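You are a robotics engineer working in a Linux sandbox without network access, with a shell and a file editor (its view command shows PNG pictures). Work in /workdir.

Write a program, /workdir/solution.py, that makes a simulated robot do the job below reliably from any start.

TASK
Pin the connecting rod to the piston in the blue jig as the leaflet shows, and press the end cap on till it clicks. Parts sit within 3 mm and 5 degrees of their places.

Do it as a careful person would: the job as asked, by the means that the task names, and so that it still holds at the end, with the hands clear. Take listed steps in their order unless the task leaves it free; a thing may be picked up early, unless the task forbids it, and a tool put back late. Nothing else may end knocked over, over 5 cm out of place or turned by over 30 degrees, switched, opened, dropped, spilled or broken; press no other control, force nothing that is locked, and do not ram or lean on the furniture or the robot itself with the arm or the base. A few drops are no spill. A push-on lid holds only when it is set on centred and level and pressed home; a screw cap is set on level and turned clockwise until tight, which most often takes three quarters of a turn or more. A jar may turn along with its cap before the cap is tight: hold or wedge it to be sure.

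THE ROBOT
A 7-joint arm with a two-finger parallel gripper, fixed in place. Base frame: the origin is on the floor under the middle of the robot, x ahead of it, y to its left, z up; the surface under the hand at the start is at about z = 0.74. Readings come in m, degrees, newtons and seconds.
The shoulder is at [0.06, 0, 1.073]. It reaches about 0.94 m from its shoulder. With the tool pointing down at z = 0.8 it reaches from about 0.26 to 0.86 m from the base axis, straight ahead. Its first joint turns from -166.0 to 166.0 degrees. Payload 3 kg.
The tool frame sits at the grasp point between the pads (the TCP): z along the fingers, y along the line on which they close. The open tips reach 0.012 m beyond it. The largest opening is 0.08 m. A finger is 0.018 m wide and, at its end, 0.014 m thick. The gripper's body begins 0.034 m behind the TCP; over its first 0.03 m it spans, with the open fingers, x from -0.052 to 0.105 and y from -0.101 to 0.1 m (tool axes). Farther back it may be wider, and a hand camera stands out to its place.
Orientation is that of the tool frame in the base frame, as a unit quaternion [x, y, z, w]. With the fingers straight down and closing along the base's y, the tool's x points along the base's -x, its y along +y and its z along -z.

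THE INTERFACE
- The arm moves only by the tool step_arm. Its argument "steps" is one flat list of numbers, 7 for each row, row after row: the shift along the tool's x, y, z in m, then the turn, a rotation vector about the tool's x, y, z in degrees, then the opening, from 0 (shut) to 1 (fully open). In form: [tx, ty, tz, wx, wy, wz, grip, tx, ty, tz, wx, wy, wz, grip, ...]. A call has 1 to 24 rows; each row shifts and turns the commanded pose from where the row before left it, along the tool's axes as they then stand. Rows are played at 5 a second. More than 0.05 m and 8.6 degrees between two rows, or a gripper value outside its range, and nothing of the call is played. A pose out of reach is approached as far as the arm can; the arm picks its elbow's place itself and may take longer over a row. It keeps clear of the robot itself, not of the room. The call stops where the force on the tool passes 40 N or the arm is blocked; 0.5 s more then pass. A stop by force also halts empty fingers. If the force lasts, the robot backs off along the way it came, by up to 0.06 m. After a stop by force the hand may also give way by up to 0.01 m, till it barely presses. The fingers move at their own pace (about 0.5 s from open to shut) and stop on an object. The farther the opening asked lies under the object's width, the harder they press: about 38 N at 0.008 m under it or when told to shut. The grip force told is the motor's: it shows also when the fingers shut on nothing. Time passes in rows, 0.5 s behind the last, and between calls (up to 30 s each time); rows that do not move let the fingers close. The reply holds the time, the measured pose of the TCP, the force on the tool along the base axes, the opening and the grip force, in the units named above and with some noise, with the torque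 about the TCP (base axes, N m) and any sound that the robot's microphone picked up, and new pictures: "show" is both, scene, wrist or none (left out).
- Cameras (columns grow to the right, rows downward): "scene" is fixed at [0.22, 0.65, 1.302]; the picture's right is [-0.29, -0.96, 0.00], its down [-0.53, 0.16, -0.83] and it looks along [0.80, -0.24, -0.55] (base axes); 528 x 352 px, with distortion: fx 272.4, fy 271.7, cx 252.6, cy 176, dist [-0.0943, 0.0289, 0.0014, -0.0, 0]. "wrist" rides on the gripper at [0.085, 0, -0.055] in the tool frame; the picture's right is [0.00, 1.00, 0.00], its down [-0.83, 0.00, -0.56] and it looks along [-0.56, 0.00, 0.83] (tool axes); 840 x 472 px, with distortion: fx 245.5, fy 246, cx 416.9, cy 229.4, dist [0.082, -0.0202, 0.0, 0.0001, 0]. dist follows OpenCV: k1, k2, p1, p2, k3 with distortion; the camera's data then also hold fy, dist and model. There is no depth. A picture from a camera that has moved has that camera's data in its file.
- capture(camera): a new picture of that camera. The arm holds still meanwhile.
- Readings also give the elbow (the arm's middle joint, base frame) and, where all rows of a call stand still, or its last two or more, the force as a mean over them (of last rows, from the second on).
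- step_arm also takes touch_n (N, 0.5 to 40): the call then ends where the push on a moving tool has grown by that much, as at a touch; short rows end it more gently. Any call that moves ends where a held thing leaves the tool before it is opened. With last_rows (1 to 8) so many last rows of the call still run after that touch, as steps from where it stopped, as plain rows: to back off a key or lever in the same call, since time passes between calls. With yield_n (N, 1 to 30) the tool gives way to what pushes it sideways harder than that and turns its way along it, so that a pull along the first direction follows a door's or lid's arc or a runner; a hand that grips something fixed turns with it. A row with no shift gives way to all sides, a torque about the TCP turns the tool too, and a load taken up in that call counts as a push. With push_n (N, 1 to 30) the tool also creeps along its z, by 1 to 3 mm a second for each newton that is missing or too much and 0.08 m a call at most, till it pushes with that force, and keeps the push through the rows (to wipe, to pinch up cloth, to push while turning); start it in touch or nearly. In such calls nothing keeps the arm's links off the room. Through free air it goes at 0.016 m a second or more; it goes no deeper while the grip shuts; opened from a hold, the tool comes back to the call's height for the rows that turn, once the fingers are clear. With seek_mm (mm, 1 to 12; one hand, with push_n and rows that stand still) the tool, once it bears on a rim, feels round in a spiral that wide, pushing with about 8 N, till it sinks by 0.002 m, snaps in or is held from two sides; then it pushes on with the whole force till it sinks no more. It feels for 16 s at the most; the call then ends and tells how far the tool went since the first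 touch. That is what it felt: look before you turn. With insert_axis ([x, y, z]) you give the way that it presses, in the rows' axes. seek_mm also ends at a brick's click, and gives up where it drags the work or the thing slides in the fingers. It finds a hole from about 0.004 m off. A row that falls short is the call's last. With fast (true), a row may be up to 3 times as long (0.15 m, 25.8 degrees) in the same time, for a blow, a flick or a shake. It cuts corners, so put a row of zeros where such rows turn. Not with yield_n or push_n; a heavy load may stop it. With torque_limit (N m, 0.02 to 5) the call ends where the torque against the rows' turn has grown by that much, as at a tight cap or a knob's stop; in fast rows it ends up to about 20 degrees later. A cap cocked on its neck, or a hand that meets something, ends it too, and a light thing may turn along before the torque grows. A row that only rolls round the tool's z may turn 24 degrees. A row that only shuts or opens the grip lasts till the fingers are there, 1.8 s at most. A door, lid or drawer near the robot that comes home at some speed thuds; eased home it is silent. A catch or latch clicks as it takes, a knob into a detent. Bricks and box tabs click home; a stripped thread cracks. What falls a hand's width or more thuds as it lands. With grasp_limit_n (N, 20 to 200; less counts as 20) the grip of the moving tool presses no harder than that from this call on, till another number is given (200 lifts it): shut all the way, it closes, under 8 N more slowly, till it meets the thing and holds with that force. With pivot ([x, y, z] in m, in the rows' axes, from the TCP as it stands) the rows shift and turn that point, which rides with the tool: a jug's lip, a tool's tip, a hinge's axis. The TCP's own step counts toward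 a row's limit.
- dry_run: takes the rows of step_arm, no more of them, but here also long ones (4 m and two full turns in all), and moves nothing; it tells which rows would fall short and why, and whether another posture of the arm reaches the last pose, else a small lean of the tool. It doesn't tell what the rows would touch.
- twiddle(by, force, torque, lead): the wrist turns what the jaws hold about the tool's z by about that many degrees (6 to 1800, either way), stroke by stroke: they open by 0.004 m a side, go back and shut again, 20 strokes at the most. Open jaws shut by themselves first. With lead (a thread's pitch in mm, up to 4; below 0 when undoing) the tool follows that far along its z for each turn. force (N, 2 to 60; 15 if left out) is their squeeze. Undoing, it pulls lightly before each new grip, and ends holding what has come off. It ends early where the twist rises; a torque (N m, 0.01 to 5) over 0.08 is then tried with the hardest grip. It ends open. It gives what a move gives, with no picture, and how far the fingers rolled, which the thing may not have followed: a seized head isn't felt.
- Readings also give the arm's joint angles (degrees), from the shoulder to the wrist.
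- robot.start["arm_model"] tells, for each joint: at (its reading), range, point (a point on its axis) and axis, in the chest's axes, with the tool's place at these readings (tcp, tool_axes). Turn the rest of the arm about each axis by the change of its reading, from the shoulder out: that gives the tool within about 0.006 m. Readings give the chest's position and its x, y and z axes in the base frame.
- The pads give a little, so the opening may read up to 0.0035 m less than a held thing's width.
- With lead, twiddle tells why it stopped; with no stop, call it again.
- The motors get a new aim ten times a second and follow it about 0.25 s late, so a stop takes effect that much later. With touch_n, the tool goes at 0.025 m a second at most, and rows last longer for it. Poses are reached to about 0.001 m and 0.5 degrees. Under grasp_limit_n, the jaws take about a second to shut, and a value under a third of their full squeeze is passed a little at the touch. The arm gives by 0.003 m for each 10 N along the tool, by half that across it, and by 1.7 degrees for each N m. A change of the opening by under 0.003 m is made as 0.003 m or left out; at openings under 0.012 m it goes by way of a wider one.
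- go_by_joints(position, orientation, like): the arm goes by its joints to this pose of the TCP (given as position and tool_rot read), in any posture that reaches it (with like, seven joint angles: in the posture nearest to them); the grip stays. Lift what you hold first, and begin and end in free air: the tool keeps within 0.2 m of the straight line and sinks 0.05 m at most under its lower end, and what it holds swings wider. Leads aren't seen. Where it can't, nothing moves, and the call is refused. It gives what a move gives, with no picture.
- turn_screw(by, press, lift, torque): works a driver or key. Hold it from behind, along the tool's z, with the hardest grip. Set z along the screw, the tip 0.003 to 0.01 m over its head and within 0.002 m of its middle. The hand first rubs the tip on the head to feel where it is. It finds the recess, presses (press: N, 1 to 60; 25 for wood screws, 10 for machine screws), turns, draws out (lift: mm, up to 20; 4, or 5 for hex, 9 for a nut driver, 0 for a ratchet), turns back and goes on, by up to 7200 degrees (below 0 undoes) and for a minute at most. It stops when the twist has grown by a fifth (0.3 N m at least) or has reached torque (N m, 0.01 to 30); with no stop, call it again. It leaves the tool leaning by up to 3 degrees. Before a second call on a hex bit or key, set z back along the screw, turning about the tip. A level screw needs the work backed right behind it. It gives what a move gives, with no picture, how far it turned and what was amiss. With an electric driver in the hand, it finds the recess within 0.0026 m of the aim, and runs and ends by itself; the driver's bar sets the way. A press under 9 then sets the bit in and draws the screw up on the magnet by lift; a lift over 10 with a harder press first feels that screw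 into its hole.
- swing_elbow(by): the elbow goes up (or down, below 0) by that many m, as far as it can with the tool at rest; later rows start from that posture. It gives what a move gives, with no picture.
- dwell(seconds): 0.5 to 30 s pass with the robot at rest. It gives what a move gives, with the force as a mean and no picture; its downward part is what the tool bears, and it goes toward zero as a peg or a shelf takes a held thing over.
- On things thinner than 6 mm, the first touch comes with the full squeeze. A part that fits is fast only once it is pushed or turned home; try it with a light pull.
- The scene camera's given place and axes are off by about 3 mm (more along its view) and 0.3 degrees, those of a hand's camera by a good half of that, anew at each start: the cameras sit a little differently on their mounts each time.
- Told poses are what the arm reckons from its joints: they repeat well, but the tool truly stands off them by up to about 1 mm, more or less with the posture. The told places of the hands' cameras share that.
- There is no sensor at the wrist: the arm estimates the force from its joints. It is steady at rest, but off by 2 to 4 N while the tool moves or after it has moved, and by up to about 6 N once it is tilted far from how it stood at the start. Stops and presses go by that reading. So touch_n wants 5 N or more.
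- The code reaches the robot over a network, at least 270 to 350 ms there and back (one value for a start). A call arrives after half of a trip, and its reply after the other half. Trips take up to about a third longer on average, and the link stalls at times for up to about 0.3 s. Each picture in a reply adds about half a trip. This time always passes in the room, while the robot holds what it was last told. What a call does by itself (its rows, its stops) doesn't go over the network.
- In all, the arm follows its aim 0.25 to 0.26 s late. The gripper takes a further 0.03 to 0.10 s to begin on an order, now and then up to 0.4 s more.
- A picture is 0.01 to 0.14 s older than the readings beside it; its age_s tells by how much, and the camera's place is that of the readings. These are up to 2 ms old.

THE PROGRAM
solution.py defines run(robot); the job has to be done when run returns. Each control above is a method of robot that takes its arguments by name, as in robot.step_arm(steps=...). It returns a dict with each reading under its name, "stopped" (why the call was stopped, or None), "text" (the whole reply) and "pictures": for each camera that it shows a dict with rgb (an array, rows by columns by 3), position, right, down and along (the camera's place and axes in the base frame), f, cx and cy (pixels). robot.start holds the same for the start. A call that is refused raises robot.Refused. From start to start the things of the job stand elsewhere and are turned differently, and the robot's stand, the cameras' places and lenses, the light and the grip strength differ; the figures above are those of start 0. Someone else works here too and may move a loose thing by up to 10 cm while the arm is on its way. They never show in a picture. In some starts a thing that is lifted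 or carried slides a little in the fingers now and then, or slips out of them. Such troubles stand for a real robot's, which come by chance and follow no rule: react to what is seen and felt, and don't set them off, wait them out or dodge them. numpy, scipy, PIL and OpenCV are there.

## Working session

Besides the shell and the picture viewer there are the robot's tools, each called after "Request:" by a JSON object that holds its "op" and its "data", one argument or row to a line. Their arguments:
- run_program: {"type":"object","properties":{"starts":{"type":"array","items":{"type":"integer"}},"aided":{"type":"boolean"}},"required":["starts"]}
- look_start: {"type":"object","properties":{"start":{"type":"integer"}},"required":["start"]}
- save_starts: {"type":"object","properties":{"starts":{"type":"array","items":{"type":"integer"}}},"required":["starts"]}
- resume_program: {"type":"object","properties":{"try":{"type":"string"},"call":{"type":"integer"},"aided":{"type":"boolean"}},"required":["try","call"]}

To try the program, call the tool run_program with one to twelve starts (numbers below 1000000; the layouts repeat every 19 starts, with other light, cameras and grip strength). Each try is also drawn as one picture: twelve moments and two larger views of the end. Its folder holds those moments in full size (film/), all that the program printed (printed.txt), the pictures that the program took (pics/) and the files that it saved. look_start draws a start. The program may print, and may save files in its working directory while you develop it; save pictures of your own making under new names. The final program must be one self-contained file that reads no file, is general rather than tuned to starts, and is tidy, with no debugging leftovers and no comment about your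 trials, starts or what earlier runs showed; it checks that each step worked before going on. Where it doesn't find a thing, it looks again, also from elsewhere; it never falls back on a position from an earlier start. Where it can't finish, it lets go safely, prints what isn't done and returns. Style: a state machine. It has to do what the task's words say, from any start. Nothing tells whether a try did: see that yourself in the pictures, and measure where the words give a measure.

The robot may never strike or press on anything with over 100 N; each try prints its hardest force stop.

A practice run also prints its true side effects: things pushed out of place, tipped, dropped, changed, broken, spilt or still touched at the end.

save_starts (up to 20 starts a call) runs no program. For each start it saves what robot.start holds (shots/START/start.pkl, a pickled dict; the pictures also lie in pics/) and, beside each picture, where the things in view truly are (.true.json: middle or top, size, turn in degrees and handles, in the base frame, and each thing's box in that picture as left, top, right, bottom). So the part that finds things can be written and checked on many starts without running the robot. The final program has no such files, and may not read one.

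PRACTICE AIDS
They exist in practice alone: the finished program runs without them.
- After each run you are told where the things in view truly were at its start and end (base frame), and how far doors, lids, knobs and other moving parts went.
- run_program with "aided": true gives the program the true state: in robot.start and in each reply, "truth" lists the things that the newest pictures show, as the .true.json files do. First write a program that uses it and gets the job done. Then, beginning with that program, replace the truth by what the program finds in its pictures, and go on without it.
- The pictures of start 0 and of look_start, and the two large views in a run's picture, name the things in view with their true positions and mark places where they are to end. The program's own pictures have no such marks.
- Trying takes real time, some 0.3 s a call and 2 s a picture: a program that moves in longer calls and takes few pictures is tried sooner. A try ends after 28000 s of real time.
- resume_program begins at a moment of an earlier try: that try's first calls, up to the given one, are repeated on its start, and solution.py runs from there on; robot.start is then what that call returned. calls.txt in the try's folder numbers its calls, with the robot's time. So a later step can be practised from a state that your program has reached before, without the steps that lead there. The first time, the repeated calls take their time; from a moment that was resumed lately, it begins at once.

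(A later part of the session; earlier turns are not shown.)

```bash
cd /workdir && cat src/35_find.py
```

```text
# ---------------------------------------------------------------- finding things

GREEN, BLUE, BRASS, BROWN, METAL, BRIGHT = range(6)


def grid(frame, half_x, half_y, cell):
    xs, ys = np.meshgrid(np.arange(-half_x, half_x, cell), np.arange(-half_y, half_y, cell))
    return apply(frame, np.dstack([xs, ys, np.zeros_like(xs)]))


def jig_candidates(views, bench_z):
    """Poses of blue plates with a pale middle that lie on green, the likeliest first."""
    cell = 5 * MM
    points = grid(pose((0, 0, bench_z + 12 * MM)), 1.05, 1.05, cell)
    maps = []
    for view in views:
        pixels = view.project(points)
        colours = view.read(view.colours, pixels) * view.read(view.open, pixels)[..., None]
        pale = colours[..., BRIGHT] * colours[..., METAL]
        maps.append([np.ascontiguousarray(m) for m in (colours[..., BLUE], colours[..., GREEN], pale)])
    scores, yaws = [], range(0, 180, 6)
    for yaw in yaws:
        u, v, _ = np.abs(grid(turn(Z, -yaw), 32.5 * cell, 32.5 * cell, cell) / MM).transpose(2, 0, 1)
        plate, middle, round_it = (u < 117) & (v < 50), (u < 95) & (v < 25), (u < 145) & (v < 80)
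        kernels = [np.float32(k / k.sum()) for k in (plate & ~middle, round_it & ~plate, middle)]
        scores.append(sum(np.prod([cv2.filter2D(m, -1, k) for m, k in zip(trio, kernels)], axis=0) for trio in maps))
    scores = np.array(scores)
    return [pose(points[at] - 12 * MM * Z) @ turn(Z, yaws[scores[:, at[0], at[1]].argmax()])
            for at in peaks(scores.max(axis=0), 0.08, 20, 3)]


def peaks(scores, least, apart, count):
    scores, found = scores.astype(np.float32), []
    while len(found) < count and scores.max() > least:
        row, column = np.unravel_index(scores.argmax(), scores.shape)
        found.append((row, column))
        cv2.circle(scores, (int(column), int(row)), apart, 0.0, -1)
    return found


def fit_jig(views, rough):
    starts = [rough @ shift_mm(x, y) @ turn(Z, yaw) for yaw in (0, 180) for x in (-8, 8) for y in (-6, 6)]
    return best_fit(views, JIG, starts, usual=RESTING, reaches=(14, 10, 7, 5, 3, 2))


def find_leaflet(views, facing):
    """The leaflet stands behind the jig: pale inside its lower edge, with bench green round it."""
    ys, slope = np.linspace(-195, 195, 14), np.array([134, 0, 264]) / 296
    inside = [d * slope + (0, y, 0) for y in ys for d in (5, 20)]
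    inside += [d * slope + (0, y, 0) for y in (-205, 205, -190, 190) for d in (15, 40, 65, 90)]
    outside = [(-d, y, 0) for y in ys for d in (8, 25)]
    outside += [(-10, y, 0) for y in (-230, 230)] + [d * slope + (0, y, 0) for y in (-222, 222) for d in (5, 20, 35)]
    points = np.array(inside + outside) * MM
    wanted = np.r_[np.zeros(len(inside)), np.ones(len(outside))]

    def best(frames):
        placed = np.array([apply(frame, points) for frame in frames])
        score = 0
        for view in views:
            pixels = view.project(placed)
            right = 1 - 2 * np.abs(view.read(view.colours, pixels)[..., GREEN] - wanted)
            score = score + np.c_[(right * view.read(view.open, pixels)).sum(1), view.read(view.open, pixels).sum(1)]
        merit = score[:, 0] / (score[:, 1] + 40)
        return frames[merit.argmax()], merit.max()

    frame, _ = best([facing @ shift_mm(x, y) @ turn(Z, yaw)
                     for x in range(80, 400, 12) for y in range(-400, 400, 20) for yaw in range(-24, 25, 4)])
    return best([frame @ shift_mm(x, y) @ turn(Z, yaw)
                 for x in range(-16, 17, 2) for y in range(-30, 31, 3) for yaw in range(-4, 5)])


def resting(shape, attitude):
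    """The attitude raised so that the shape just touches the plane z = 0."""
    return moved(attitude, -apply(attitude, shape.vertices)[:, 2].min() * Z)


def rests(shape, attitudes, yaws):
    return [turn(Z, yaw) @ resting(shape, attitude) for attitude in attitudes for yaw in yaws]


UPRIGHT = np.eye(4)
PISTON_LYING = turn(Y, -9.7)
ALL_ROUND, HALF_ROUND = range(0, 360, 12), range(0, 180, 12)
RESTS = {
    'piston': rests(PISTON, [PISTON_LYING, turn(Y, -28), turn(Y, 12), turn(Y, 28)]
                    + [turn(X, roll) for roll in (40, 65, 90, 115, 140)], ALL_ROUND)
    + rests(PISTON, [turn(Y, 90), turn(Y, -90)], HALF_ROUND),
    'rod': rests(ROD, [shift_mm(-x) for x in (0, 29, 58, 88)] + [turn(Y, 5.5) @ turn(X, 90)], range(0, 360, 6)),
    'pin': rests(PIN, [UPRIGHT], [0]) + rests(PIN, [turn(Y, 90)], HALF_ROUND),
    'cap': rests(CAP, [UPRIGHT, turn(Y, 180)], [0]) + rests(CAP, [turn(Y, 65)], range(0, 360, 30)),
}
COLOUR = {'piston': METAL, 'rod': BROWN, 'pin': METAL, 'cap': BRASS}
BLOBS_MM = {'piston': [(24, 26)], 'rod': [(20, 14)], 'pin': [(7, 34), (7, 10)], 'cap': [(8, 8), (8, 36)]}
JIG_FITTINGS = Shape([corners / MM for corners in JIG.corners[1:]]
                     + [turned([(6, 12), (6, 13)], x, y, 12) for x in (-106.6, 106.6) for y in (-39, 39)],
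                     spacing_mm=50)


def spots(views, name, bench, area, count=4):
    """Places on the bench where the views show an unexplained blob of the part's colour and size."""
    cell, found = 2 * MM, []
    masks = []
    for view in views:
        mask = view.open.copy()
        for other, place in bench.places.items():
            if other != name and (name != 'cap' or other in ('leaflet', 'rod')):
                mask *= 1 - view.cover(JIG_FITTINGS if other == 'jig' else SHAPES[other], place, 2)
        masks.append(mask)
    for radius, height in BLOBS_MM[name]:
        points = grid(moved(area[0], height * MM * Z), *area[1:], cell)
        colour, seen = 0, 0
        for view, mask in zip(views, masks):
            pixels = view.project(points)
            weight = view.read(mask, pixels) * np.minimum(1, (0.4 / np.linalg.norm(points - view.eye, axis=2)) ** 4)
            colour, seen = colour + weight * view.read(view.colours, pixels)[..., COLOUR[name]], seen + weight
        half = round(1.8 * radius * MM / cell)
        reach = np.linalg.norm(grid(UPRIGHT, half + 0.5, half + 0.5, 1.0)[..., :2] + 0.5, axis=2) * cell / MM / radius
        inside, around = (cv2.filter2D(colour, -1, kernel / kernel.sum())
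                          / (cv2.filter2D(seen, -1, kernel / kernel.sum()) + 0.15)
                          for kernel in (reach < 1, (reach > 1.3) & (reach < 1.8)))
        scores = inside - around
        found += [(scores[at], points[at] - height * MM * Z) for at in peaks(scores, 0.12, 2 * half, count)]
    return [point for _, point in sorted(found, key=lambda item: -item[0])[:count]]


def guesses(views, name, spot, span, count):
    """The ways of lying near a spot whose edges and colour suit the views best."""
    shape = SHAPES[name]
    step = 3 * MM if name in ('piston', 'rod') else 2 * MM
    shifts = grid(UPRIGHT, span + step / 2, span + step / 2, step).reshape(-1, 3)
    middles = [corners.mean(axis=0) for corners in shape.corners]
    inner = np.vstack([0.8 * c[::1 + len(c) // 14] + 0.2 * m for c, m in zip(shape.corners, middles)])
    ranked = []
    for rest in RESTS[name]:
        frame, edges, length, colour, seen = moved(rest, spot), 0, 0, 0, 0
        for view in views:
            eye = apply(inverse(frame), view.eye)
            index = np.flatnonzero(shape.facing(eye))[::2]
            index = index[~shape.hides(shape.points[index], eye)]
            points = apply(frame, shape.points[index])
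            pixels = view.project(points)
            along = view.project(points + shape.lengths[index, None] * shape.tangents[index] @ frame[:3, :3].T) - pixels
            bins = np.round(np.arctan2(along[:, 0], -along[:, 1]) * 8 / np.pi).astype(int) % 8
            slide = (view.project(frame[:3, 3] + shifts) - view.project(frame[:3, 3]))[:, None]
            u, v = np.clip(pixels + slide, 0, view.size - 1).round().astype(int).transpose(2, 0, 1)
            weight = np.linalg.norm(along, axis=1) * view.read(view.open, pixels + slide)
            spread = max(1, round(0.45 * step * view.focal[0] / np.linalg.norm(view.eye - spot)))
            edges = edges + (np.minimum(view.edge_maps(spread)[bins, v, u], 1) * weight).sum(axis=1)
            length = length + weight.sum(axis=1)
            pixels = view.project(apply(frame, inner)) + slide
            colour = colour + (view.read(view.colours, pixels)[..., COLOUR[name]]
                               * view.read(view.open, pixels)).sum(axis=1)
            seen = seen + view.read(view.open, pixels).sum(axis=1)
        score = edges / (length + 20) + (0.15 if name == 'pin' else 0.5) * colour / (seen + 3)
        ranked.append((score.max(), moved(frame, shifts[score.argmax()])))
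    return [frame for _, frame in sorted(ranked, key=lambda item: -item[0])[:count]]


def best_views(views, point, count):
    """The nearest views that show a point."""
    def shows(view):
        around = point + 0.012 * np.array([X, -X, Y, -Y, Z, -Z])
        return view.read(view.open, view.project(around)).mean() > 0.6

    return sorted(filter(shows, views), key=lambda view: np.linalg.norm(view.eye - point))[:count]


LOOSE = {'piston': FREE, 'rod': FREE, 'pin': freedom((10, 10, 2), (1, 1, 20)), 'cap': freedom((10, 10, 2), (1, 1, 20))}
NEAR_MISSES = {
    'piston': [shift_mm(x) for x in (-4, 4)] + [turn(X, roll) for roll in range(18, 180, 18)]
    + [turn(axis, degrees) for axis in (Y, Z) for degrees in (-8, 8)],
    'rod': [shift_mm(x, 0, z) for x, z in ((-4, 0), (4, 0), (0, -3), (0, 3))] + [turn(Y, -6), turn(Y, 6)],
    'pin': [shift_mm(z=-3), shift_mm(z=3)],
    'cap': [shift_mm(z=-2), shift_mm(z=2)],
}


def polish(views, name, frames, **options):
    """The best fit from these poses, and from the poses that are easily taken for it."""
    best = best_fit(views, SHAPES[name], frames, **options)
    for _ in range(3):
        other = best_fit(views, SHAPES[name], [best[0] @ miss for miss in NEAR_MISSES[name]], **options)
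        if other[1] < best[1] + 0.02:
            break
        best = other
    return best


def recognise(views, name, spot, span, others):
    """The pose of a part near a spot on the bench, and how well its edges agree with the views."""
    views = best_views(views, spot + 0.02 * Z, 3)
    if not views:
        return None, 0.0
    return polish(views, name, guesses(views, name, spot, span, 6), usual=LOOSE[name], others=others)


def colour_share(views, name, place):
    """How much of a part's outline the views show in its colour."""
    masks = [view.cover(SHAPES[name], place) * view.open for view in views]
    coloured = sum((mask * view.colours[..., COLOUR[name]]).sum() for mask, view in zip(masks, views))
    return coloured / (sum(mask.sum() for mask in masks) + 1)


def leads(views, name, bench, last_seen):
    """Poses at which the views seem to show a part, the likeliest first."""
    places = spots(views, name, bench, (bench.facing, 0.36, 0.5), 3)
    if last_seen is not None:
        places.append(bench.below(last_seen[:3, 3]))
    found = []
    for spot in places:
        place, quality = recognise(views, name, spot, 0.015 if name in ('piston', 'rod') else 0.006, bench.others())
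        if quality > 0.3:
            lying = name in ('pin', 'cap') and abs(place[2, 2]) < 0.9
            found.append((quality * colour_share(views, name, place) * (0.8 if lying else 1), place))
    found.sort(key=lambda item: -item[0])
    return [place for rank, (merit, place) in enumerate(found)
            if merit > 0.7 * found[0][0] and all(gap(place, other) > 0.015 for _, other in found[:rank])]


def measure_held(view, name, hold):
    """The pose of a part in the hand, which may have slid since it was last seen there."""
    shape, tool = SHAPES[name], view.tool
    twisting = 2.0 if name in ('piston', 'rod') else 0.5
    still = fit([view], shape, tool @ hold, freedom((0.7, 0.4, 0.5), (twisting, 2, twisting)), axes=tool)
    slides = [shift_mm(x, 0, z) for x in (-4, 0, 4) for z in (-4, 0, 4, 8)] + [turn(Y, a) for a in (-24, -12, 12, 24)]
    slid = best_fit([view], shape, [tool @ slide @ hold for slide in slides],
                    usual=freedom((3, 0.4, 3), (twisting, 10, twisting)), axes=tool)
    place, quality = slid if slid[1] > still[1] + 0.08 else still
    return inverse(tool) @ place, quality
```

```bash
cd /workdir && cat src/40_motion.py
```

```text
# ---------------------------------------------------------------- moving

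FULL_OPENING = 0.08
DOWN = np.diag([-1.0, 1.0, -1.0, 1.0])
CAMERA_IN_TOOL = np.array([0.085, 0.0, -0.055])
CAMERA_LEAN = 34
UPPER_ARM, FOREARM, FOREARM_KINK, WRIST_OFFSET, HAND_LENGTH = 0.327, 0.393, 0.212, 0.088, 0.207


class Trouble(Exception):
    """A step did not go as planned."""


def tool_pose(position, yaw, lean=0.0):
    """Fingers down, the camera looking toward yaw; a lean swings the fingers that way."""
    return pose(position) @ turn(Z, yaw) @ turn(Y, -lean) @ DOWN


def camera_pose(eye, yaw, lean=0.0):
    return tool_pose(eye, yaw, lean) @ pose(-CAMERA_IN_TOOL)


def tool_yaw(tool):
    return heading(-(swing(tool[:3, 2], -Z) @ tool)[:3, 0])


def tool_lean(tool):
    return angle_between(tool[:3, 2], -Z)


class Arm:
    """The robot, driven by poses. It keeps track of the commanded pose, from which rows count."""

    def __init__(self, robot):
        self.robot, self.reading = robot, robot.start
        self.aim, self.opening = self.tool, min(self.width, FULL_OPENING)
        self.shoulder = np.add(robot.start['chest position'], robot.start['arm_model']['point'][1])
        self.mount = np.eye(4)
        self.heard = ''

    @property
    def tool(self):
        return pose(self.reading['position'], Rotation.from_quat(self.reading['tool_rot']).as_matrix())

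    @property
    def width(self):
        return self.reading['grip_width']

    @property
    def force(self):
        return np.array(self.reading.get('mean force') or self.reading['ft_force'])

    def bearing(self, point):
        return heading(point - self.shoulder)

    def wrist_turn(self, tool):
        """Degrees by which the last joint stands off the middle of its range, roughly."""
        return wrap(tool_yaw(tool) - self.bearing(tool[:3, 3]) - 45)

    def posture(self, tool):
        """With the elbow up: the share of the full reach, how far the hand bends inward, and the last joint's turn."""
        down, outward = tool[:3, 2], unit((tool[:3, 3] - self.shoulder) * (1, 1, 0))
        offset = unit(outward - down * (outward @ down))
        for _ in range(2):
            wrist = tool[:3, 3] - HAND_LENGTH * down - WRIST_OFFSET * offset - self.shoulder
            span, outward = np.linalg.norm(wrist), unit(wrist * (1, 1, 0))
            corner = np.arccos(min(1.0, (FOREARM ** 2 + span ** 2 - UPPER_ARM ** 2) / (2 * FOREARM * span)))
            slope = np.arcsin(wrist[2] / span) - corner - FOREARM_KINK
            bend = slope - np.arctan2(down[2], down @ outward)
            slope += max(0.0, 0.3 - bend)
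            forearm = np.cos(slope) * outward + np.sin(slope) * Z
            offset = unit(forearm - down * (forearm @ down))
        last = np.degrees(np.arctan2(-offset @ tool[:3, 1], -offset @ tool[:3, 0])) - 45
        return span / (UPPER_ARM + FOREARM), np.degrees(bend), wrap(last, self.wrist_turn(tool))

    def can_reach(self, tool, slack=0.0):
        stretch, bend, last = self.posture(tool)
        return (0.36 - 0.04 * slack < stretch < 0.972 + 0.015 * slack and bend > -18 - 10 * slack
                and max(abs(last), abs(self.wrist_turn(tool))) < 162 + 15 * slack)

    def strain(self, tool):
        """A cost for poses near the ends of the arm's range."""
        stretch, bend, last = self.posture(tool)
        return 600 * max(0.0, stretch - 0.93) + max(0.0, 5 - bend) + max(0.0, abs(last) - 140)

    def rehearse(self, stations):
        """Asks the robot whether it could pass through the stations."""
        poses = [self.aim]
        for station in stations:
            poses += self.between(poses[-1], station, 0.5, 75)
        try:
            return 'would fall short' not in self.robot.dry_run(steps=self.rows(poses[1:]))
        except self.robot.Refused:
            return True

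    def between(self, start, end, step=0.04, step_degrees=7.5):
        """Poses along a straight line, turning the way that the last joint has room for."""
        leans = [rotation_vector(swing(-Z, tool[:3, 2])) for tool in (start, end)]
        yaws = [self.wrist_turn(tool) + self.bearing(tool[:3, 3]) + 45 for tool in (start, end)]
        if gap(start, end) < 0.1 and abs(wrap(yaws[1] - yaws[0])) < 12:
            yaws[1] = wrap(yaws[1], yaws[0])
        degrees = abs(yaws[1] - yaws[0]) + np.degrees(np.linalg.norm(leans[1] - leans[0]))
        count = int(np.ceil(max(gap(start, end) / step, degrees / step_degrees, 0.5)))
        return [twist(np.r_[start[:3, 3] + t * (end - start)[:3, 3], leans[0] + t * (leans[1] - leans[0])])
                @ turn(Z, yaws[0] + t * (yaws[1] - yaws[0])) @ DOWN for t in np.arange(1, count + 1) / count]

    def path(self, stations, step=0.04):
        """Poses through the stations, with a pause at each so that no corner is cut."""
        poses = [self.aim]
        for station in stations:
            poses += self.between(poses[-1], station, step) + [station]
        return poses[1:]

    def rows(self, poses):
        changes = [inverse(a) @ b for a, b in zip([self.aim] + poses, poses)]
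        return [float(number) for change in changes
                for number in (*change[:3, 3], *np.degrees(rotation_vector(change)), self.opening / FULL_OPENING)]

    def play(self, poses, **options):
        """Runs through the poses; tells whether the robot got to the end without a stop."""
        for first in range(0, len(poses), 24):
            chunk, start = poses[first:first + 24], self.aim
            self.reading = self.robot.step_arm(steps=self.rows(chunk), **options)
            self.heard += self.reading['text']
            self.aim = chunk[-1]
            if self.reading['stopped']:
                line = unit((chunk[-1] - start)[:3, 3])
                self.aim = moved(self.aim, line * (line @ (self.tool - self.aim)[:3, 3]))
                if 'touch_n' not in options or gap(self.aim, self.tool) > 3 * MM:
                    self.aim = self.tool
                return False
            if gap(self.aim, self.tool) > 0.02 or turn_gap(self.aim, self.tool) > 5:
                self.aim = self.tool
                return False
        return True

    def follow(self, stations, step=0.04):
        if not self.play(self.path(stations, step)):
            raise Trouble(f"a move was cut short ({self.reading['stopped'] or 'out of reach'})")

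    def feel(self, shift, touch_n=7.0, step=3 * MM):
        """Moves along a line till it touches something; tells whether it did."""
        return not self.play(self.between(self.aim, moved(self.aim, shift), step), touch_n=touch_n)

    def misses(self, goal, within):
        return np.linalg.norm((goal - self.tool)[:2, 3]) > within or turn_gap(self.tool, goal) > 0.5

    def settle(self, goal, within):
        """Comes down onto a pose till the measured one is there; joint friction would swallow a small side step."""
        aim = goal
        for gain in (1.0, 0.7, 0.5, 0.5, 0.5):
            self.follow([raised(aim, 6), aim], 4 * MM)
            if not self.misses(goal, within):
                return
            if gap(aim, self.tool) > 4 * MM:
                raise Trouble('the hand is held back')
            miss = inverse(self.tool) @ goal
            aim = aim @ twist(gain * np.r_[miss[:3, 3], rotation_vector(miss)])

    def grip(self, opening):
        self.opening = float(np.clip(opening, 0, FULL_OPENING))
        self.play([self.aim] * 3)

    def look(self):
        picture = self.robot.capture(camera='wrist')['pictures']['wrist']
        view = View(picture, self.tool, self.width)
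        view.camera = view.told @ self.mount
        return view


class Bench:
    """Where everything is known to stand, and what a move would touch."""

    def __init__(self, height):
        self.height = height
        self.places = {}
        self.facing = None

    def others(self, *skip):
        return [(SHAPES[name], place) for name, place in self.places.items() if name not in skip]

    def below(self, point):
        return np.r_[point[:2], self.height]

    def headroom(self, shape, frame):
        return apply(frame, shape.vertices)[:, 2].min() - self.height

    def room(self, shape, frame, skip=()):
        """The least gap between a shape and the bench or the things on it; the leaflet gets a wider berth."""
        least = min(0.03, self.headroom(shape, frame))
        for name, place in self.places.items():
            if name not in skip and least > 0:
                relative, other = inverse(place) @ frame, SHAPES[name]
                apart = min(other.nearest(apply(relative, shape.probes)),
                            shape.nearest(apply(inverse(relative), other.probes)))
                least = min(least, apart - (7 * MM if name == 'leaflet' and apart < 0.03 else 0))
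        return least

    def hand_room(self, tool, opening, skip=()):
        return self.room(gripper_shape(round(opening / MM)), tool, skip)


class Hand:
    """Moves of the gripper, and of what it holds, that keep clear of the things on the bench."""

    def __init__(self, arm, bench):
        self.arm, self.bench = arm, bench
        self.load, self.hold = None, None

    def room(self, tool):
        least = self.bench.hand_room(tool, self.arm.width)
        return min(least, self.bench.room(SHAPES[self.load], tool @ self.hold)) if self.load else least

    def routes(self, goal):
        def lifted(tool, height):
            return moved(tool, max(0.0, self.bench.height + height - tool[2, 3]) * Z)

        start = self.arm.aim
        yield [goal]
        for height in (0.07, 0.1, 0.13, 0.17):
            yield [lifted(start, height), lifted(goal, height), goal]
        for back, height in itertools.product((0.05, 0.15), (0.11, 0.16)):
            hub = apply(self.bench.facing, (-back, 0, height))
            yield [lifted(start, height), pose(hub, start[:3, :3]), pose(hub, goal[:3, :3]), lifted(goal, height), goal]
            yield [pose(hub, start[:3, :3]), pose(hub, goal[:3, :3]), goal]

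    def route(self, goal):
        """The first route that keeps its distance, except close to its two ends."""
        ends = [(end, self.room(end) - 0.7 * MM) for end in (self.arm.aim, goal)]

        def clear(tool, margin):
            needed = min([margin] + [room + 0.15 * max(0.0, gap(tool, end) - 0.04) for end, room in ends])
            return (self.arm.can_reach(tool, 1) or gap(tool, self.arm.aim) < 0.05) and self.room(tool) >= needed

        for margin in (12 * MM, 4 * MM):
            for stations in self.routes(goal):
                if all(clear(tool, margin) for tool in self.arm.path(stations, 0.015)):
                    return stations
        return None

    def travel(self, goal):
        stations = self.route(goal)
        if stations is None:
            raise Trouble('there is no free way')
        self.arm.follow([s for s, before in zip(stations, [self.arm.aim] + stations) if not np.allclose(s, before)]
                        or [goal], 0.025 if self.load else 0.04)

    def untwist(self):
        """Brings the elbow back over the shoulder if the arm has wound itself up."""
        if abs(self.arm.reading['joint angles'][2]) > 70:
            spot = apply(self.bench.facing, (-0.1, 0, 0.28))
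            bearing = self.arm.bearing(spot)
            hub = tool_pose(spot, bearing)
            self.travel(hub)
            self.arm.reading = self.arm.robot.go_by_joints(
                position=list(spot), orientation=list(Rotation.from_matrix(hub[:3, :3]).as_quat()),
                like=[bearing, 0, 0, 135, 0, 45, 0])
            self.arm.aim = self.arm.tool

    def look_from(self, tools, margin=8 * MM):
        """A picture from the first of these poses that the hand can take; None if it can take none."""
        for tool in tools:
            if self.arm.can_reach(tool) and self.room(tool) > margin and self.route(tool):
                self.travel(tool)
                return self.arm.look()
        return None

    def look_round(self, point):
        """Two close pictures of a point, from either side."""
        self.untwist()
        views = []
        for side in (-0.035, 0.035):
            views.append(self.look_from(
                camera_pose(point + apply(turn(Z, yaw), (-back, side, height)), yaw, lean)
                for back, height, lean in ((0.045, 0.115, 0), (0.08, 0.125, 0), (0.11, 0.125, 10), (0.15, 0.13, 20))
                for yaw in self.arm.bearing(point) + np.array([0, 30, -30, 60, -60])))
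        return [view for view in views if view]

    def look_along(self, point, sights):
        """A picture of a point from the first of these places, given from the point, that the hand can take."""
        return self.look_from(
            (camera_pose(point + sight, heading(-sight) + yaw, angle_between(sight, Z) - CAMERA_LEAN + lean)
             for sight in sights for yaw in (0, 30, -30) for lean in (0, 14, -14)), 5 * MM)
```

```bash
cd /workdir && cat src/45_plan.py
```

```text
# ---------------------------------------------------------------- choosing grips

SEATS = {'piston': shift_mm(48.5, 0, 40.1), 'rod': shift_mm(-39.6, 0, 39.8)}
ROD_STROKE_MM = 39
FLAT_MM = 21.1
ENTERED_MM = {'pin': 16.0, 'cap': 2.0}

Grip = collections.namedtuple('Grip', 'tool width cost')
Move = collections.namedtuple('Move', 'grip opening goal into_jig')


def level(vector):
    return unit(vector * (1, 1, 0))


def holds(name, place):
    """Where the pads may take a part: point and closing line, width, reach of the tips below it, and a cost."""
    x, y, z = place[:3, :3].T
    fan = [turn(Z, yaw)[:3, 0] for yaw in range(0, 180, 15)]
    if name == 'piston':
        roll = np.degrees(np.arcsin(abs(y[2])))
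        for reach, cost in ((9, 0), (7, 4), (5, 10)):
            if roll < 8:
                yield (4, 0, 0), y, 54, reach, cost
            elif abs(x[2]) < 0.8:
                yield (4 if roll < 35 else 20, 0, 0), level(np.cross(x, Z)), 54, reach, cost
            if abs(z[2]) < 0.15:
                yield (2, 0, 0), z, 2 * FLAT_MM, reach, cost + 10
            if roll < 35 and abs(x[2]) < 0.3:
                yield (4, 0, 0), level(x), 52, reach, cost + 40
    elif name == 'rod' and abs(z[2]) > 0.7:
        for yaw in (0, 15, -15, 30, -30):
            yield (0, 0, 0), level(turn(Z, yaw)[:3, :3] @ y), 39.6, 1.3, abs(yaw) / 2
        yield (42, 0, 0), level(y), 15, 4, 60
    elif name == 'rod':
        yield (30, 0, 0), level(z), 10, 8, 0
    elif name == 'pin' and abs(z[2]) > 0.9:
        for line in fan:
            yield (0, 0, 17.75 * np.sign(z[2])), line, 14, 13, 0
    elif name == 'pin':
        for end in (-11, 11):
            yield (0, 0, end), level(np.cross(z, Z)), 14, 5.5, 0
    else:
        for line in fan if abs(z[2]) > 0.95 else [level(np.cross(z, Z))]:
            yield (0, 0, 2.1), line, 19, 3.5, 0


def grips(name, place):
    """Tool poses that take a part where it is."""
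    for point_mm, line, width_mm, reach_mm, cost in holds(name, place):
        point = apply(place, np.array(point_mm) * MM)
        for across, lean in itertools.product((line, -line), range(-52, 37, 4)):
            tool = tool_pose(point, heading(across) - 90, lean)
            tool = pose(point, (swing(tool[:3, 1], across) @ tool)[:3, :3])
            tool = tool @ shift_mm(z=-3 if name != 'pin' else 0)
            lowest = apply(tool, np.array([(-9, 0, 12), (9, 0, 12)]) * MM)[:, 2].min()
            yield Grip(moved(tool, (point[2] - reach_mm * MM - lowest) * Z), width_mm * MM, cost + abs(lean))


def aimed(attitude, hold, position, yaw):
    """A part's pose with this attitude, turned about the upright so that the hand that holds it has this yaw."""
    return pose(position) @ turn(Z, yaw - tool_yaw(attitude @ inverse(hold))) @ attitude


def stood_up(place, axis, tilts):
    """The attitudes, with costs, after the least turn that sets an axis of a part upright or nearly so."""
    upright = swing(axis, Z) @ pose(rotation=place[:3, :3])
    return [(turn(unit(np.cross(axis, Z)), tilt) @ upright, 4 * abs(tilt)) for tilt in tilts]


class Planner:
    """Finds a grip that serves both where a part lies and where it is to go."""

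    def __init__(self, arm, bench):
        self.arm, self.bench = arm, bench

    def seat(self, name):
        if name in SEATS:
            return self.bench.places['jig'] @ SEATS[name]
        return self.bench.places['piston'] @ shift_mm(z=FLAT_MM - (22.25 if name == 'pin' else 0))

    def jig_goals(self, name, place, grip):
        """Poses in the jig at which the hand is to let the part go, each with a cost."""
        hold, seat = inverse(grip.tool) @ place, self.seat(name)
        if name == 'piston':
            yield seat, 0
        elif name == 'rod':
            if abs(grip.width - 39.6 * MM) < MM:
                yield seat, 0 if hold[0, 0] > 0 else 60
        else:
            mouth = apply(self.bench.places['piston'], (0, 0, FLAT_MM * MM))
            height = (17.75 if name == 'pin' else 5) - ENTERED_MM[name]
            for end, (yaw, cost) in itertools.product((1, -1) if name == 'pin' else (1,), ((0, 0), (180, 25))):
                attitude = swing(end * place[:3, 2], Z) @ pose(rotation=place[:3, :3])
                yield aimed(attitude, hold, mouth + height * MM * Z, heading(seat[:3, 0]) + yaw), cost

    def bench_goals(self, name, attitudes, place, grip, spots):
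        hold = inverse(grip.tool) @ place
        for (attitude, cost), spot, yaw in itertools.product(attitudes, spots, (90, 45, 135, 0, -60)):
            rest = resting(SHAPES[name], attitude)
            rest = moved(rest, -apply(rest, SHAPES[name].middle) * (1, 1, 0))
            yield aimed(rest, hold, spot, self.arm.bearing(spot) + yaw), cost + abs(yaw - 90) / 3

    def way_stations(self, name, place):
        """Attitudes to set a part down in when no grip serves for the jig, the most useful group first."""
        if name == 'piston':
            yield [(PISTON_LYING @ turn(Y, pitch), 4 * abs(pitch)) for pitch in (0, 5, -5)]
            if abs(place[2, 0]) < 0.9:
                yield stood_up(place, place[:3, 0], (0, 5, -5))
        elif name == 'rod':
            yield [(turn(X, roll), abs(roll)) for roll in (0, 20, -20)]
        else:
            yield [attitude for end in ((1, -1) if name == 'pin' else (1,))
                   for attitude in stood_up(place, end * place[:3, 2], (0, -4, -8))]
        yield [(pose(rotation=place[:3, :3]), 0)]

    def fits(self, tool, opening, skip=(), rise_mm=45):
        """The room that the hand has at a pose and on the way down to it; below zero if it cannot go there."""
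        if not (self.arm.can_reach(tool) and self.arm.can_reach(raised(tool, rise_mm))):
            return -1.0
        least = 0.03
        for height in (0, 0.3 * rise_mm, 0.65 * rise_mm, rise_mm):
            if least > 0:
                least = min(least, self.bench.hand_room(raised(tool, height), opening, skip))
        return least

    def best_move(self, name, place, goals_of, into_jig):
        takes = []
        for grip in grips(name, place):
            if self.bench.headroom(gripper_shape(80), grip.tool) > 0 and self.arm.can_reach(grip.tool):
                for goal, cost in goals_of(grip):
                    tool = goal @ inverse(place) @ grip.tool
                    if tool_lean(tool) < 66 and abs(tool[2, 1]) < 0.35:
                        takes.append((grip.cost + cost + 1.5 * tool_lean(tool), grip, goal, tool))
        best, least, openings, refusals = None, np.inf, {}, 0
        for cost, grip, goal, tool in sorted(takes, key=lambda take: take[0]):
            if cost > least or refusals > 12:
                break
            if id(grip) not in openings:
                openings[id(grip)] = self.opening_for(grip)
            opening, pinch = openings[id(grip)]
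            cost += pinch + self.arm.strain(grip.tool) + self.arm.strain(tool)
            if cost < least and self.fits(tool, grip.width + 8 * MM, (name,)) > 0.7 * MM:
                if self.arm.rehearse([raised(grip.tool, 45), grip.tool, raised(grip.tool, 80), raised(tool, 50), tool]):
                    best, least = Move(grip, opening, goal, into_jig), cost
                else:
                    refusals += 1
        return best

    def opening_for(self, grip):
        """The widest opening that there is room for, and what its tightness costs."""
        for play_mm, cost in ((22, 0), (14, 8), (8, 25)):
            opening = min(FULL_OPENING, grip.width + play_mm * MM)
            if self.fits(grip.tool, opening) > 1.2 * MM:
                return opening, cost
        return 0.0, np.inf

    def free_spots(self, name, views):
        """Empty green places between the robot and the jig, the roomiest first."""
        found = []
        for x, y in itertools.product((-0.15, -0.19), np.arange(-0.24, 0.25, 0.04)):
            spot = self.bench.below(apply(self.bench.facing, (x, y, 0)))
            patch = grid(pose(spot), 0.06, 0.06, 0.01)
            green = max(view.read(view.colours, view.project(patch))[..., GREEN].mean() for view in views)
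            apart = min(SHAPES[other].distance(apply(inverse(place), spot[None]))[0]
                        for other, place in self.bench.places.items() if other != name)
            if green > 0.6 and apart > 0.07 and np.linalg.norm((spot - self.arm.shoulder)[:2]) > 0.36:
                found.append((min(apart, 0.14) - 0.1 * np.linalg.norm(spot - self.bench.places[name][:3, 3]), spot))
        return [spot for _, spot in sorted(found, key=lambda item: -item[0])[:2]]

    def plan(self, name, views):
        place = self.bench.places[name]
        move = self.best_move(name, place, lambda grip: self.jig_goals(name, place, grip), True)
        spots = [] if move else self.free_spots(name, views)
        for attitudes in self.way_stations(name, place):
            move = move or self.best_move(
                name, place, lambda grip: self.bench_goals(name, attitudes, place, grip, spots), False)
        if move is None:
            raise Trouble(f'there is no room to grip the {name}')
        return move
```

```bash
cd /workdir && cat src/50_job.py; cat dev/lib.py dev/debug.py dev/extra_circlip.py
```

```text
# ---------------------------------------------------------------- the job

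BENCH_HEIGHT = 0.74
PARTS = ('piston', 'rod', 'pin', 'cap')
FIXTURES = {'nest': shift_mm(228.3), 'socket': shift_mm(-197.7, 35.2)}


class Job:
    """Each state is a method that does one step, checks it and returns the next state."""

    def __init__(self, robot):
        self.robot = robot
        self.arm = Arm(robot)
        self.bench = Bench(BENCH_HEIGHT)
        self.places = self.bench.places
        self.hand = Hand(self.arm, self.bench)
        self.planner = Planner(self.arm, self.bench)
        self.todo = list(PARTS)
        self.overview, self.leads = [], {}
        self.move = None
        self.visits = collections.Counter()

    @property
    def part(self):
        return self.todo[0]

    def run(self):
        state = self.find_jig
        while state:
            state = self.step(state)

    def step(self, state):
        try:
            return state()
        except (Trouble, self.robot.Refused) as trouble:
            print(f'{state.__name__}: {trouble}')
            return self.recover

    def recover(self):
        self.visits['trouble'] += 1
        if self.visits['trouble'] > 5:
            return None
        if self.hand.load and self.arm.width < 5 * MM:
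            place = self.arm.tool @ self.hand.hold
            self.places[self.part] = moved(resting(SHAPES[self.part], pose(rotation=place[:3, :3])), self.bench.below(place[:3, 3]))
            self.hand.load = None
        if self.hand.load:
            return None
        self.arm.grip(max(self.arm.width + 8 * MM, self.arm.opening))
        self.arm.follow([raised(self.arm.aim, 45)], 0.01)
        self.arm.grip(FULL_OPENING)
        return self.locate

    # ---- getting to know the bench

    def face(self, jig):
        outward = heading(jig[:3, 3])
        self.bench.facing = pose(jig[:3, 3]) @ turn(Z, outward + wrap(2 * (heading(jig[:3, 1]) - outward)) / 2)

    def lookout(self, eye, yaw=0.0, lean=0.0):
        return camera_pose(apply(self.bench.facing, eye), heading(self.bench.facing[:3, 0]) + yaw, lean)

    def find_jig(self):
        pictures = self.robot.start['pictures']
        views = [View(pictures['scene']), View(pictures['wrist'], self.arm.tool, self.arm.width)]
        for rough in jig_candidates(views, self.bench.height):
            self.face(rough)
            view = self.hand.look_from(self.lookout((x, 0, 0.24)) for x in (-0.12, -0.18, -0.06))
            jig, quality = fit_jig([view], rough) if view else (None, 0)
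            if quality > 0.4:
                self.places['jig'] = jig
                self.face(jig)
                return self.survey
        raise Trouble('the jig is not in sight')

    def survey(self):
        self.hand.untwist()
        near = [[self.lookout((-0.2, y, 0.28), 0, lean) for lean in (-15, -8, 0)] for y in (-0.2, 0, 0.2)]
        far = [[self.lookout((x, y, 0.26)) for x in np.arange(0.02, -0.14, -0.03)] for y in (0.22, 0, -0.22)]
        self.overview = [view for view in map(self.hand.look_from, near + far) if view]
        if 'leaflet' not in self.places:
            leaflet, merit = find_leaflet(self.overview, self.bench.facing)
            if merit > 0.5:
                self.places['leaflet'] = leaflet
        close = [[self.lookout(np.subtract(eye, (back, 0, 0)), yaw, lean * (1 - back / 0.1))
                  for back in (0, 0.02, 0.04, 0.06, 0.08)]
                 for eye, yaw, lean in (((0, 0.09, 0.17), -85, 0), ((-0.14, 0, 0.15), 0, 22),
                                        ((-0.03, 0, 0.19), 0, -25), ((0, -0.09, 0.17), 90, 0))]
        self.overview += [view for view in map(self.hand.look_from, close) if view]
        return self.find_parts if 'nest' in self.places else self.calibrate_camera

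    def calibrate_camera(self):
        jig, self.arm.mount, quality = calibrate(self.overview, self.places['jig'])
        if quality < 0.4:
            raise Trouble('the views of the jig do not agree')
        self.places['jig'], self.bench.height = jig, jig[2, 3]
        for name, offset in FIXTURES.items():
            self.places[name] = fit(self.overview, SHAPES[name], jig @ offset, RESTING, (8, 5, 3, 2))[0]
        return self.find_parts

    def find_parts(self):
        before = {name: self.places.pop(name, None) for name in self.todo}
        for name in ('piston', 'rod', 'cap', 'pin'):
            if name in self.todo:
                self.leads[name] = leads(self.overview, name, self.bench, before[name])
                self.follow_lead(name)
        return self.locate

    def follow_lead(self, name):
        self.places.pop(name, None)
        if self.leads[name]:
            self.places[name] = self.leads[name].pop(0)

    # ---- taking a part

    def middle(self, name):
        return apply(self.places[name], SHAPES[name].middle)

    def locate(self):
        name = self.part
        if name not in self.places:
            return self.survey
        views, others = self.hand.look_round(self.middle(name)), self.bench.others(name)
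        found = [polish(views, name, [self.places[name]], usual=LOOSE[name], others=others),
                 recognise(views, name, self.bench.below(self.places[name][:3, 3]), 0.012, others)]
        place, quality = max(found, key=lambda item: item[1])
        if quality < 0.4 or colour_share(views, name, place) < 0.4:
            self.follow_lead(name)
            return self.locate
        self.places[name], self.leads[name] = place, []
        return self.find_circlip if name == 'piston' else self.choose_grip

    def find_circlip(self):
        return self.choose_grip

    def choose_grip(self):
        self.move = self.planner.plan(self.part, self.overview)
        return self.pick

    def pick(self):
        name, grip = self.part, self.move.grip
        self.hand.travel(raised(grip.tool, 45))
        self.arm.grip(self.move.opening)
        above = self.arm.look()
        place, quality = fit([above], SHAPES[name], self.places[name], freedom((1.5, 1.5, 0.3), 1),
                             others=self.bench.others(name))
        if quality < 0.35 or gap(place, self.places[name]) > 2.5 * MM:
            return self.locate
        tool = moved(grip.tool, (place - self.places[name])[:3, 3])
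        self.arm.follow([raised(tool, 45)])
        if self.arm.feel(-45 * MM * Z, 8, 5 * MM):
            raise Trouble(f'the fingers met something on the way to the {name}')
        place, quality = fit([above, self.arm.look()], SHAPES[name], place, freedom(1, 1),
                             others=self.bench.others(name))
        self.arm.grip(0)
        if abs(self.arm.width - grip.width + 1.5 * MM) > 3.5 * MM:
            raise Trouble(f'the fingers did not close on the {name}')
        self.hand.load, self.hand.hold = name, inverse(self.arm.tool) @ place
        centre = apply(inverse(grip.tool) @ self.places.pop(name), SHAPES[name].middle)
        self.hand.hold[1, 3] += centre[1] - apply(self.hand.hold, SHAPES[name].middle)[1]
        self.arm.follow([raised(self.arm.aim, 30)], 0.01)
        self.measure_load()
        if not self.move.into_jig:
            return self.set_aside
        return {'piston': self.lay_piston, 'rod': self.lay_rod, 'pin': self.insert_pin, 'cap': self.set_cap}[name]

    def measure_load(self):
        view = self.arm.look()
        self.hand.hold, quality = measure_held(view, self.part, self.hand.hold)
        if quality < 0.25 or self.arm.width < 5 * MM:
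            raise Trouble(f'the {self.part} is not in the hand')
        return view

    def holding_at(self, place):
        return place @ inverse(self.hand.hold)

    def line_up(self, base, relative, within=0.35 * MM):
        """Brings the load to a pose given from a thing on the bench, seeing both in the same picture."""
        for _ in range(4):
            view = self.measure_load()
            others = self.bench.others(base) + [(SHAPES[self.part], self.arm.tool @ self.hand.hold)]
            seen = fit([view], SHAPES[base], self.places[base], freedom((1, 1, 0.3), 0.2), (3, 2, 1.5), others)[0]
            wanted = self.holding_at(seen @ relative)
            if gap(self.arm.tool, wanted) < 1.2 * MM and not self.arm.misses(wanted, 1.3 * within):
                break
            self.arm.settle(wanted, within)
        return wanted

    def let_go(self, rise_mm=45):
        self.places[self.part] = self.arm.tool @ self.hand.hold
        self.hand.load = None
        self.arm.grip(self.move.grip.width + 8 * MM)
        self.arm.follow([raised(self.arm.aim, rise_mm)], 0.01)
        self.arm.grip(FULL_OPENING)

    def set_aside(self):
        self.hand.travel(self.holding_at(raised(self.move.goal, 20)))
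        self.measure_load()
        self.arm.follow([self.holding_at(raised(self.move.goal, 6))], 0.01)
        self.arm.feel(-12 * MM * Z, 6, 1.5 * MM)
        self.let_go()
        return self.locate

    # ---- the four steps of the leaflet

    def lay_piston(self):
        seat = SEATS['piston']
        self.hand.travel(self.holding_at(raised(self.places['jig'] @ seat, 30)))
        self.line_up('jig', shift_mm(-0.5, 0, 7) @ seat)
        self.arm.feel(-10 * MM * Z, 6, 1.5 * MM)
        self.let_go()
        return self.check_piston

    def off_seat(self, name):
        return inverse(self.planner.seat(name)) @ self.places[name]

    def check_piston(self):
        views = self.hand.look_round(self.middle('piston'))
        self.places['piston'], quality = fit(views, PISTON, self.planner.seat('piston'), freedom(2, 3))
        off = self.off_seat('piston')
        if quality < 0.4 or gap(off, UPRIGHT) > 1.5 * MM or turn_gap(off, UPRIGHT) > 2.5:
            return self.locate
        self.todo.pop(0)
        return self.locate

    def lay_rod(self):
        start = shift_mm(-ROD_STROKE_MM) @ SEATS['rod']
        self.hand.travel(self.holding_at(raised(self.places['jig'] @ start, 30)))
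        self.line_up('jig', shift_mm(z=7) @ start)
        self.arm.feel(-10 * MM * Z, 6, 1.5 * MM)
        return self.slide_rod

    def slide_rod(self):
        along = self.places['jig'][:3, 0]
        self.measure_load()
        self.arm.feel((ROD_STROKE_MM + 3) * MM * along, 8, 2 * MM)
        self.measure_load()
        self.let_go()
        return self.check_rod

    def check_rod(self):
        views = self.hand.look_round(self.middle('rod'))
        self.places['rod'], quality = fit(views, ROD, self.places['rod'], freedom((3, 3, 1), (1, 1, 3)),
                                          others=self.bench.others('rod'))
        eye = apply(inverse(self.places['piston']) @ self.places['rod'], (88 * MM, 0, 0))
        if quality < 0.4 or np.linalg.norm(eye[:2]) > 1.5 * MM:
            return self.locate
        self.todo.pop(0)
        return self.locate

    def insert_pin(self):
        goal = inverse(self.places['piston']) @ self.move.goal
        self.hand.travel(self.holding_at(raised(self.move.goal, ENTERED_MM['pin'] + 15)))
        self.line_up('piston', raised(goal, ENTERED_MM['pin'] + 2.5), 0.25 * MM)
        if self.arm.feel(-(ENTERED_MM['pin'] + 7) * MM * Z, 9, 1.5 * MM):
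            raise Trouble('the pin does not go in')
        self.let_go()
        return self.check_pin

    def check_pin(self):
        views = self.hand.look_round(self.middle('piston') + 0.02 * Z)
        self.places['pin'] = self.planner.seat('pin')
        self.todo.pop(0)
        return self.locate

    def set_cap(self):
        goal = inverse(self.places['piston']) @ self.move.goal
        self.hand.travel(self.holding_at(raised(self.move.goal, 18)))
        self.line_up('piston', raised(goal, ENTERED_MM['cap'] + 2.5), 0.25 * MM)
        self.arm.feel(-6 * MM * Z, 6, 1 * MM)
        self.let_go(20)
        return self.press_cap

    def press_cap(self):
        self.arm.look()
        self.arm.grip(0)
        top = apply(self.places['piston'], (0, 0, (FLAT_MM + 12 + 15) * MM))
        self.arm.follow([tool_pose(top, tool_yaw(self.arm.aim))], 0.01)
        self.arm.feel(-20 * MM * Z, 25, 1 * MM)
        self.arm.follow([raised(self.arm.aim, 40)], 0.01)
        self.arm.grip(FULL_OPENING)
        self.hand.look_round(self.middle('piston') + 0.02 * Z)
        return None


def run(robot):
    Job(robot).run()
import sys,glob,pickle,time; sys.path.insert(0,'dev')
from util import sheet
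for _f in sorted(glob.glob('src/[1-4]*.py')): exec(compile(open(_f).read(),_f,'exec'))
np.set_printoptions(suppress=True,precision=4,linewidth=200)
def data(run):
    log,T,jig,mount,leaf=pickle.load(open(f'runs/{run}/data.pkl','rb')); V={}
    for tag,pic,tool,w in log:
        v=View(pic,tool,w); v.camera=v.told@mount; V.setdefault(tag,[]).append(v)
    return V,T,jig,leaf
def bgr(v,g=1.2): return np.clip(v.rgb[:,:,::-1]*g,0,255).astype(np.uint8)
def draw(v,shape,frame,size=300,pad=12,others=()):
    m=Match(v,shape,frame,2,others); uv=v.project(apply(frame,m.points))
    if len(uv)==0: return np.zeros((9,9,3),np.uint8)
    lo=np.maximum(uv.min(0)-pad,0).astype(int); hi=np.minimum(uv.max(0)+pad,v.size).astype(int); k=size/max(hi-lo)
    im=cv2.resize(bgr(v,1.3)[lo[1]:hi[1],lo[0]:hi[0]],None,fx=k,fy=k,interpolation=cv2.INTER_CUBIC)
    for p,o,s in zip(uv,m.offsets,m.strengths):
        cv2.circle(im,tuple(((p-lo+.5)*k-.5).round().astype(int)),1,(0,255,0) if abs(o)<0.7 and s>0.5 else (0,0,255),-1)
    return im
def label(im,t): im=np.ascontiguousarray(im); cv2.putText(im,str(t),(3,14),0,0.45,(0,255,255),1); return im
def load(run):
    L=pickle.load(open(f'runs/{run}/log.pkl','rb')); F=sorted(glob.glob(f'runs/{run}/pics/*_wrist.png'),key=lambda f:int(f.split('/')[-1].split('_')[0]))
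    F=F[len(F)-len(L):]
    class E(dict):
        def v(s):
            v=View(dict(s['pic'],rgb=cv2.imread(s['file'])[:,:,::-1]),s['tool'],s['width']); v.camera=v.told@s['mount']; return v
    return {e['n']:E(e,file=f) for e,f in zip(L,F)}
def show(run,ns,cols=2,scale=0.85,crop=None):
    L=load(run); ims=[]
    for n in ns:
        im=bgr(L[n].v)
        if crop: im=im[crop[1]:crop[3],crop[0]:crop[2]]
        ims.append(label(cv2.resize(im,None,fx=scale,fy=scale,interpolation=cv2.INTER_CUBIC),f"{n} {L[n]['state']}"))
    sheet(ims,cols,'pics/a.png')
def six(f): return np.r_[f[:3, 3] / MM, np.degrees(rotation_vector(f))].round(2)


# ======== development hooks (never part of the final file)
import pickle, time, traceback, re
np.set_printoptions(suppress=True, precision=2, linewidth=200)
NM = dict(piston='piston', rod='connecting rod', pin='piston pin', cap='end cap')
LOG, TRUTH, STATE = [], {}, ['']
def six(f): return np.r_[f[:3, 3] / MM, np.degrees(rotation_vector(f))].round(2)
class Spy:
    def __init__(self, robot):
        self.r, self.start, self.Refused, self.n = robot, robot.start, robot.Refused, 0
    def __getattr__(self, name):
        def call(**k):
            out = getattr(self.r, name)(**k); self.n += 1
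            for t in out.get('truth') or []: TRUTH[t['name']] = t
            if name != 'capture' and name != 'dry_run':
                snd = out.get('sound') or out.get('heard') or ''
                extra = {a: b for a, b in out.items() if a not in ('stopped','text','time_s','position','tool_rot','ft_force','torque','grip_width','grasp_force','joint angles','elbow','chest position','chest axes','pictures','truth','mean force') and not a.startswith(('joints allow','stopped in'))}
                if out['stopped'] or extra or len(k) > 1:
                    print(f"    #{self.n} t={out['time_s']}", {a: b for a, b in k.items() if a != 'steps'}, 'STOP' if out['stopped'] else '', out['stopped'] or '', out['position'], out['ft_force'], out['grip_width'], extra or '')
            if name == 'dry_run' and 'every row' not in out['text']: print('    dry', out['text'][:200])
            self.last = out
            return out
        return call
def _look(self):
    picture = self.robot.capture(camera='wrist')['pictures']['wrist']
    view = View(picture, self.tool, self.width); view.camera = view.told @ self.mount
    LOG.append(dict(n=self.robot.n, state=STATE[0], pic=picture, tool=self.tool, width=self.width, mount=self.mount, places=dict(JOB[0].places), load=JOB[0].hand.load, hold=JOB[0].hand.hold, truth=dict(TRUTH)))
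    return view
Arm.look = _look
JOB = [None]
_step = Job.step
def step(self, state):
    STATE[0] = state.__name__ + ':' + (self.todo[0] if self.todo else '')
    t = time.process_time(); print(f"[{STATE[0]}] #{self.robot.n} t={self.arm.reading['time_s']}", *([self.arm.reading['joint angles']] if abs(self.arm.reading['joint angles'][2])>50 else []))
    out = _step(self, state)
    if time.process_time() - t > 4: print('    cpu', round(time.process_time() - t, 1))
    if state.__name__ == 'calibrate_camera': print('    mount', six(self.arm.mount), 'jig', six(self.places['jig']))
    if state.__name__ in ('find_parts', 'locate'):
        for n in self.todo if state.__name__ == 'find_parts' else self.todo[:1]:
            if n in self.places: print('    ', n, self.middle(n) / MM, 'tilt', round(angle_between(self.places[n][:3, 2], Z), 1), 'yaw', round(heading(self.places[n][:3, 0])), *(['err', (self.middle(n) - TRUTH[NM[n]]['centre']) / MM, TRUTH[NM[n]]['tilt']] if NM[n] in TRUTH else []))
    if state.__name__ == 'choose_grip' and self.move:
        m = self.move; t = m.goal @ inverse(self.places[self.part]) @ m.grip.tool
        print('    move', 'JIG' if m.into_jig else 'aside', 'open', round(m.opening / MM), 'w', round(m.grip.width / MM), 'pick yaw/lean', round(tool_yaw(m.grip.tool)), round(tool_lean(m.grip.tool)), 'goal', t[:3, 3] / MM, round(tool_yaw(t)), round(tool_lean(t)))
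    if state.__name__ in ('check_piston', 'check_rod'):
        n = state.__name__[6:]
        if n in self.places: print('    off seat', six(self.off_seat(n)))
    return out
Job.step = step
_mh = measure_held
def measure_held(view, name, hold, *a, **k):
    out = _mh(view, name, hold, *a, **k)
    print('    held', f'#{JOB[0].robot.n}', 'q', round(out[1], 2), 'at', out[0][:3, 3] / MM, 'change', np.r_[(out[0] - hold)[:3, 3] / MM, np.degrees(rotation_vector(out[0] @ inverse(hold)))], 'w', round(view.opening / MM, 1), *(['| vs seat', six(inverse(JOB[0].planner.seat(name)) @ view.tool @ out[0])] if gap(JOB[0].planner.seat(name), view.tool @ out[0]) < 0.06 else []))
    return out
_cs = colour_share
def colour_share(views, name, place):
    out = _cs(views, name, place)
    if STATE[0].startswith('locate'): print('    colour', round(float(out), 2), 'q', round(agreement([Match(v, SHAPES[name], place, 2.0, JOB[0].bench.others(name)) for v in views]), 2))
    return out
exec(EXTRA)
def run(robot):
    JOB[0] = Job(Spy(robot))
    try:
        JOB[0].run()
    except Exception:
        print(traceback.format_exc())
    for e in LOG: e['pic'] = {k: v for k, v in e['pic'].items() if k != 'rgb'}
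    pickle.dump(LOG, open('log.pkl', 'wb'))
def find_circlip(self):
    place=self.places['piston']
    if (place[2,2]>0)!=(TRUTH['piston']['tilt']<90): self.places['piston']=place=place@turn(X,180)
    if not self.visits['c']:
        self.visits['c']=1
        s=np.sign(place[2,2])
        for az in (0,90,180,270):
            self.hand.look_along(apply(place,(0,0,s*0.021)),[place[:3,:3]@(turn(Z,az+d)@turn(Y,28))[:3,2]*(1,1,s)*r for r in (0.06,0.075) for d in (0,25,-25)])
    return self.choose_grip
Job.find_circlip=find_circlip
```

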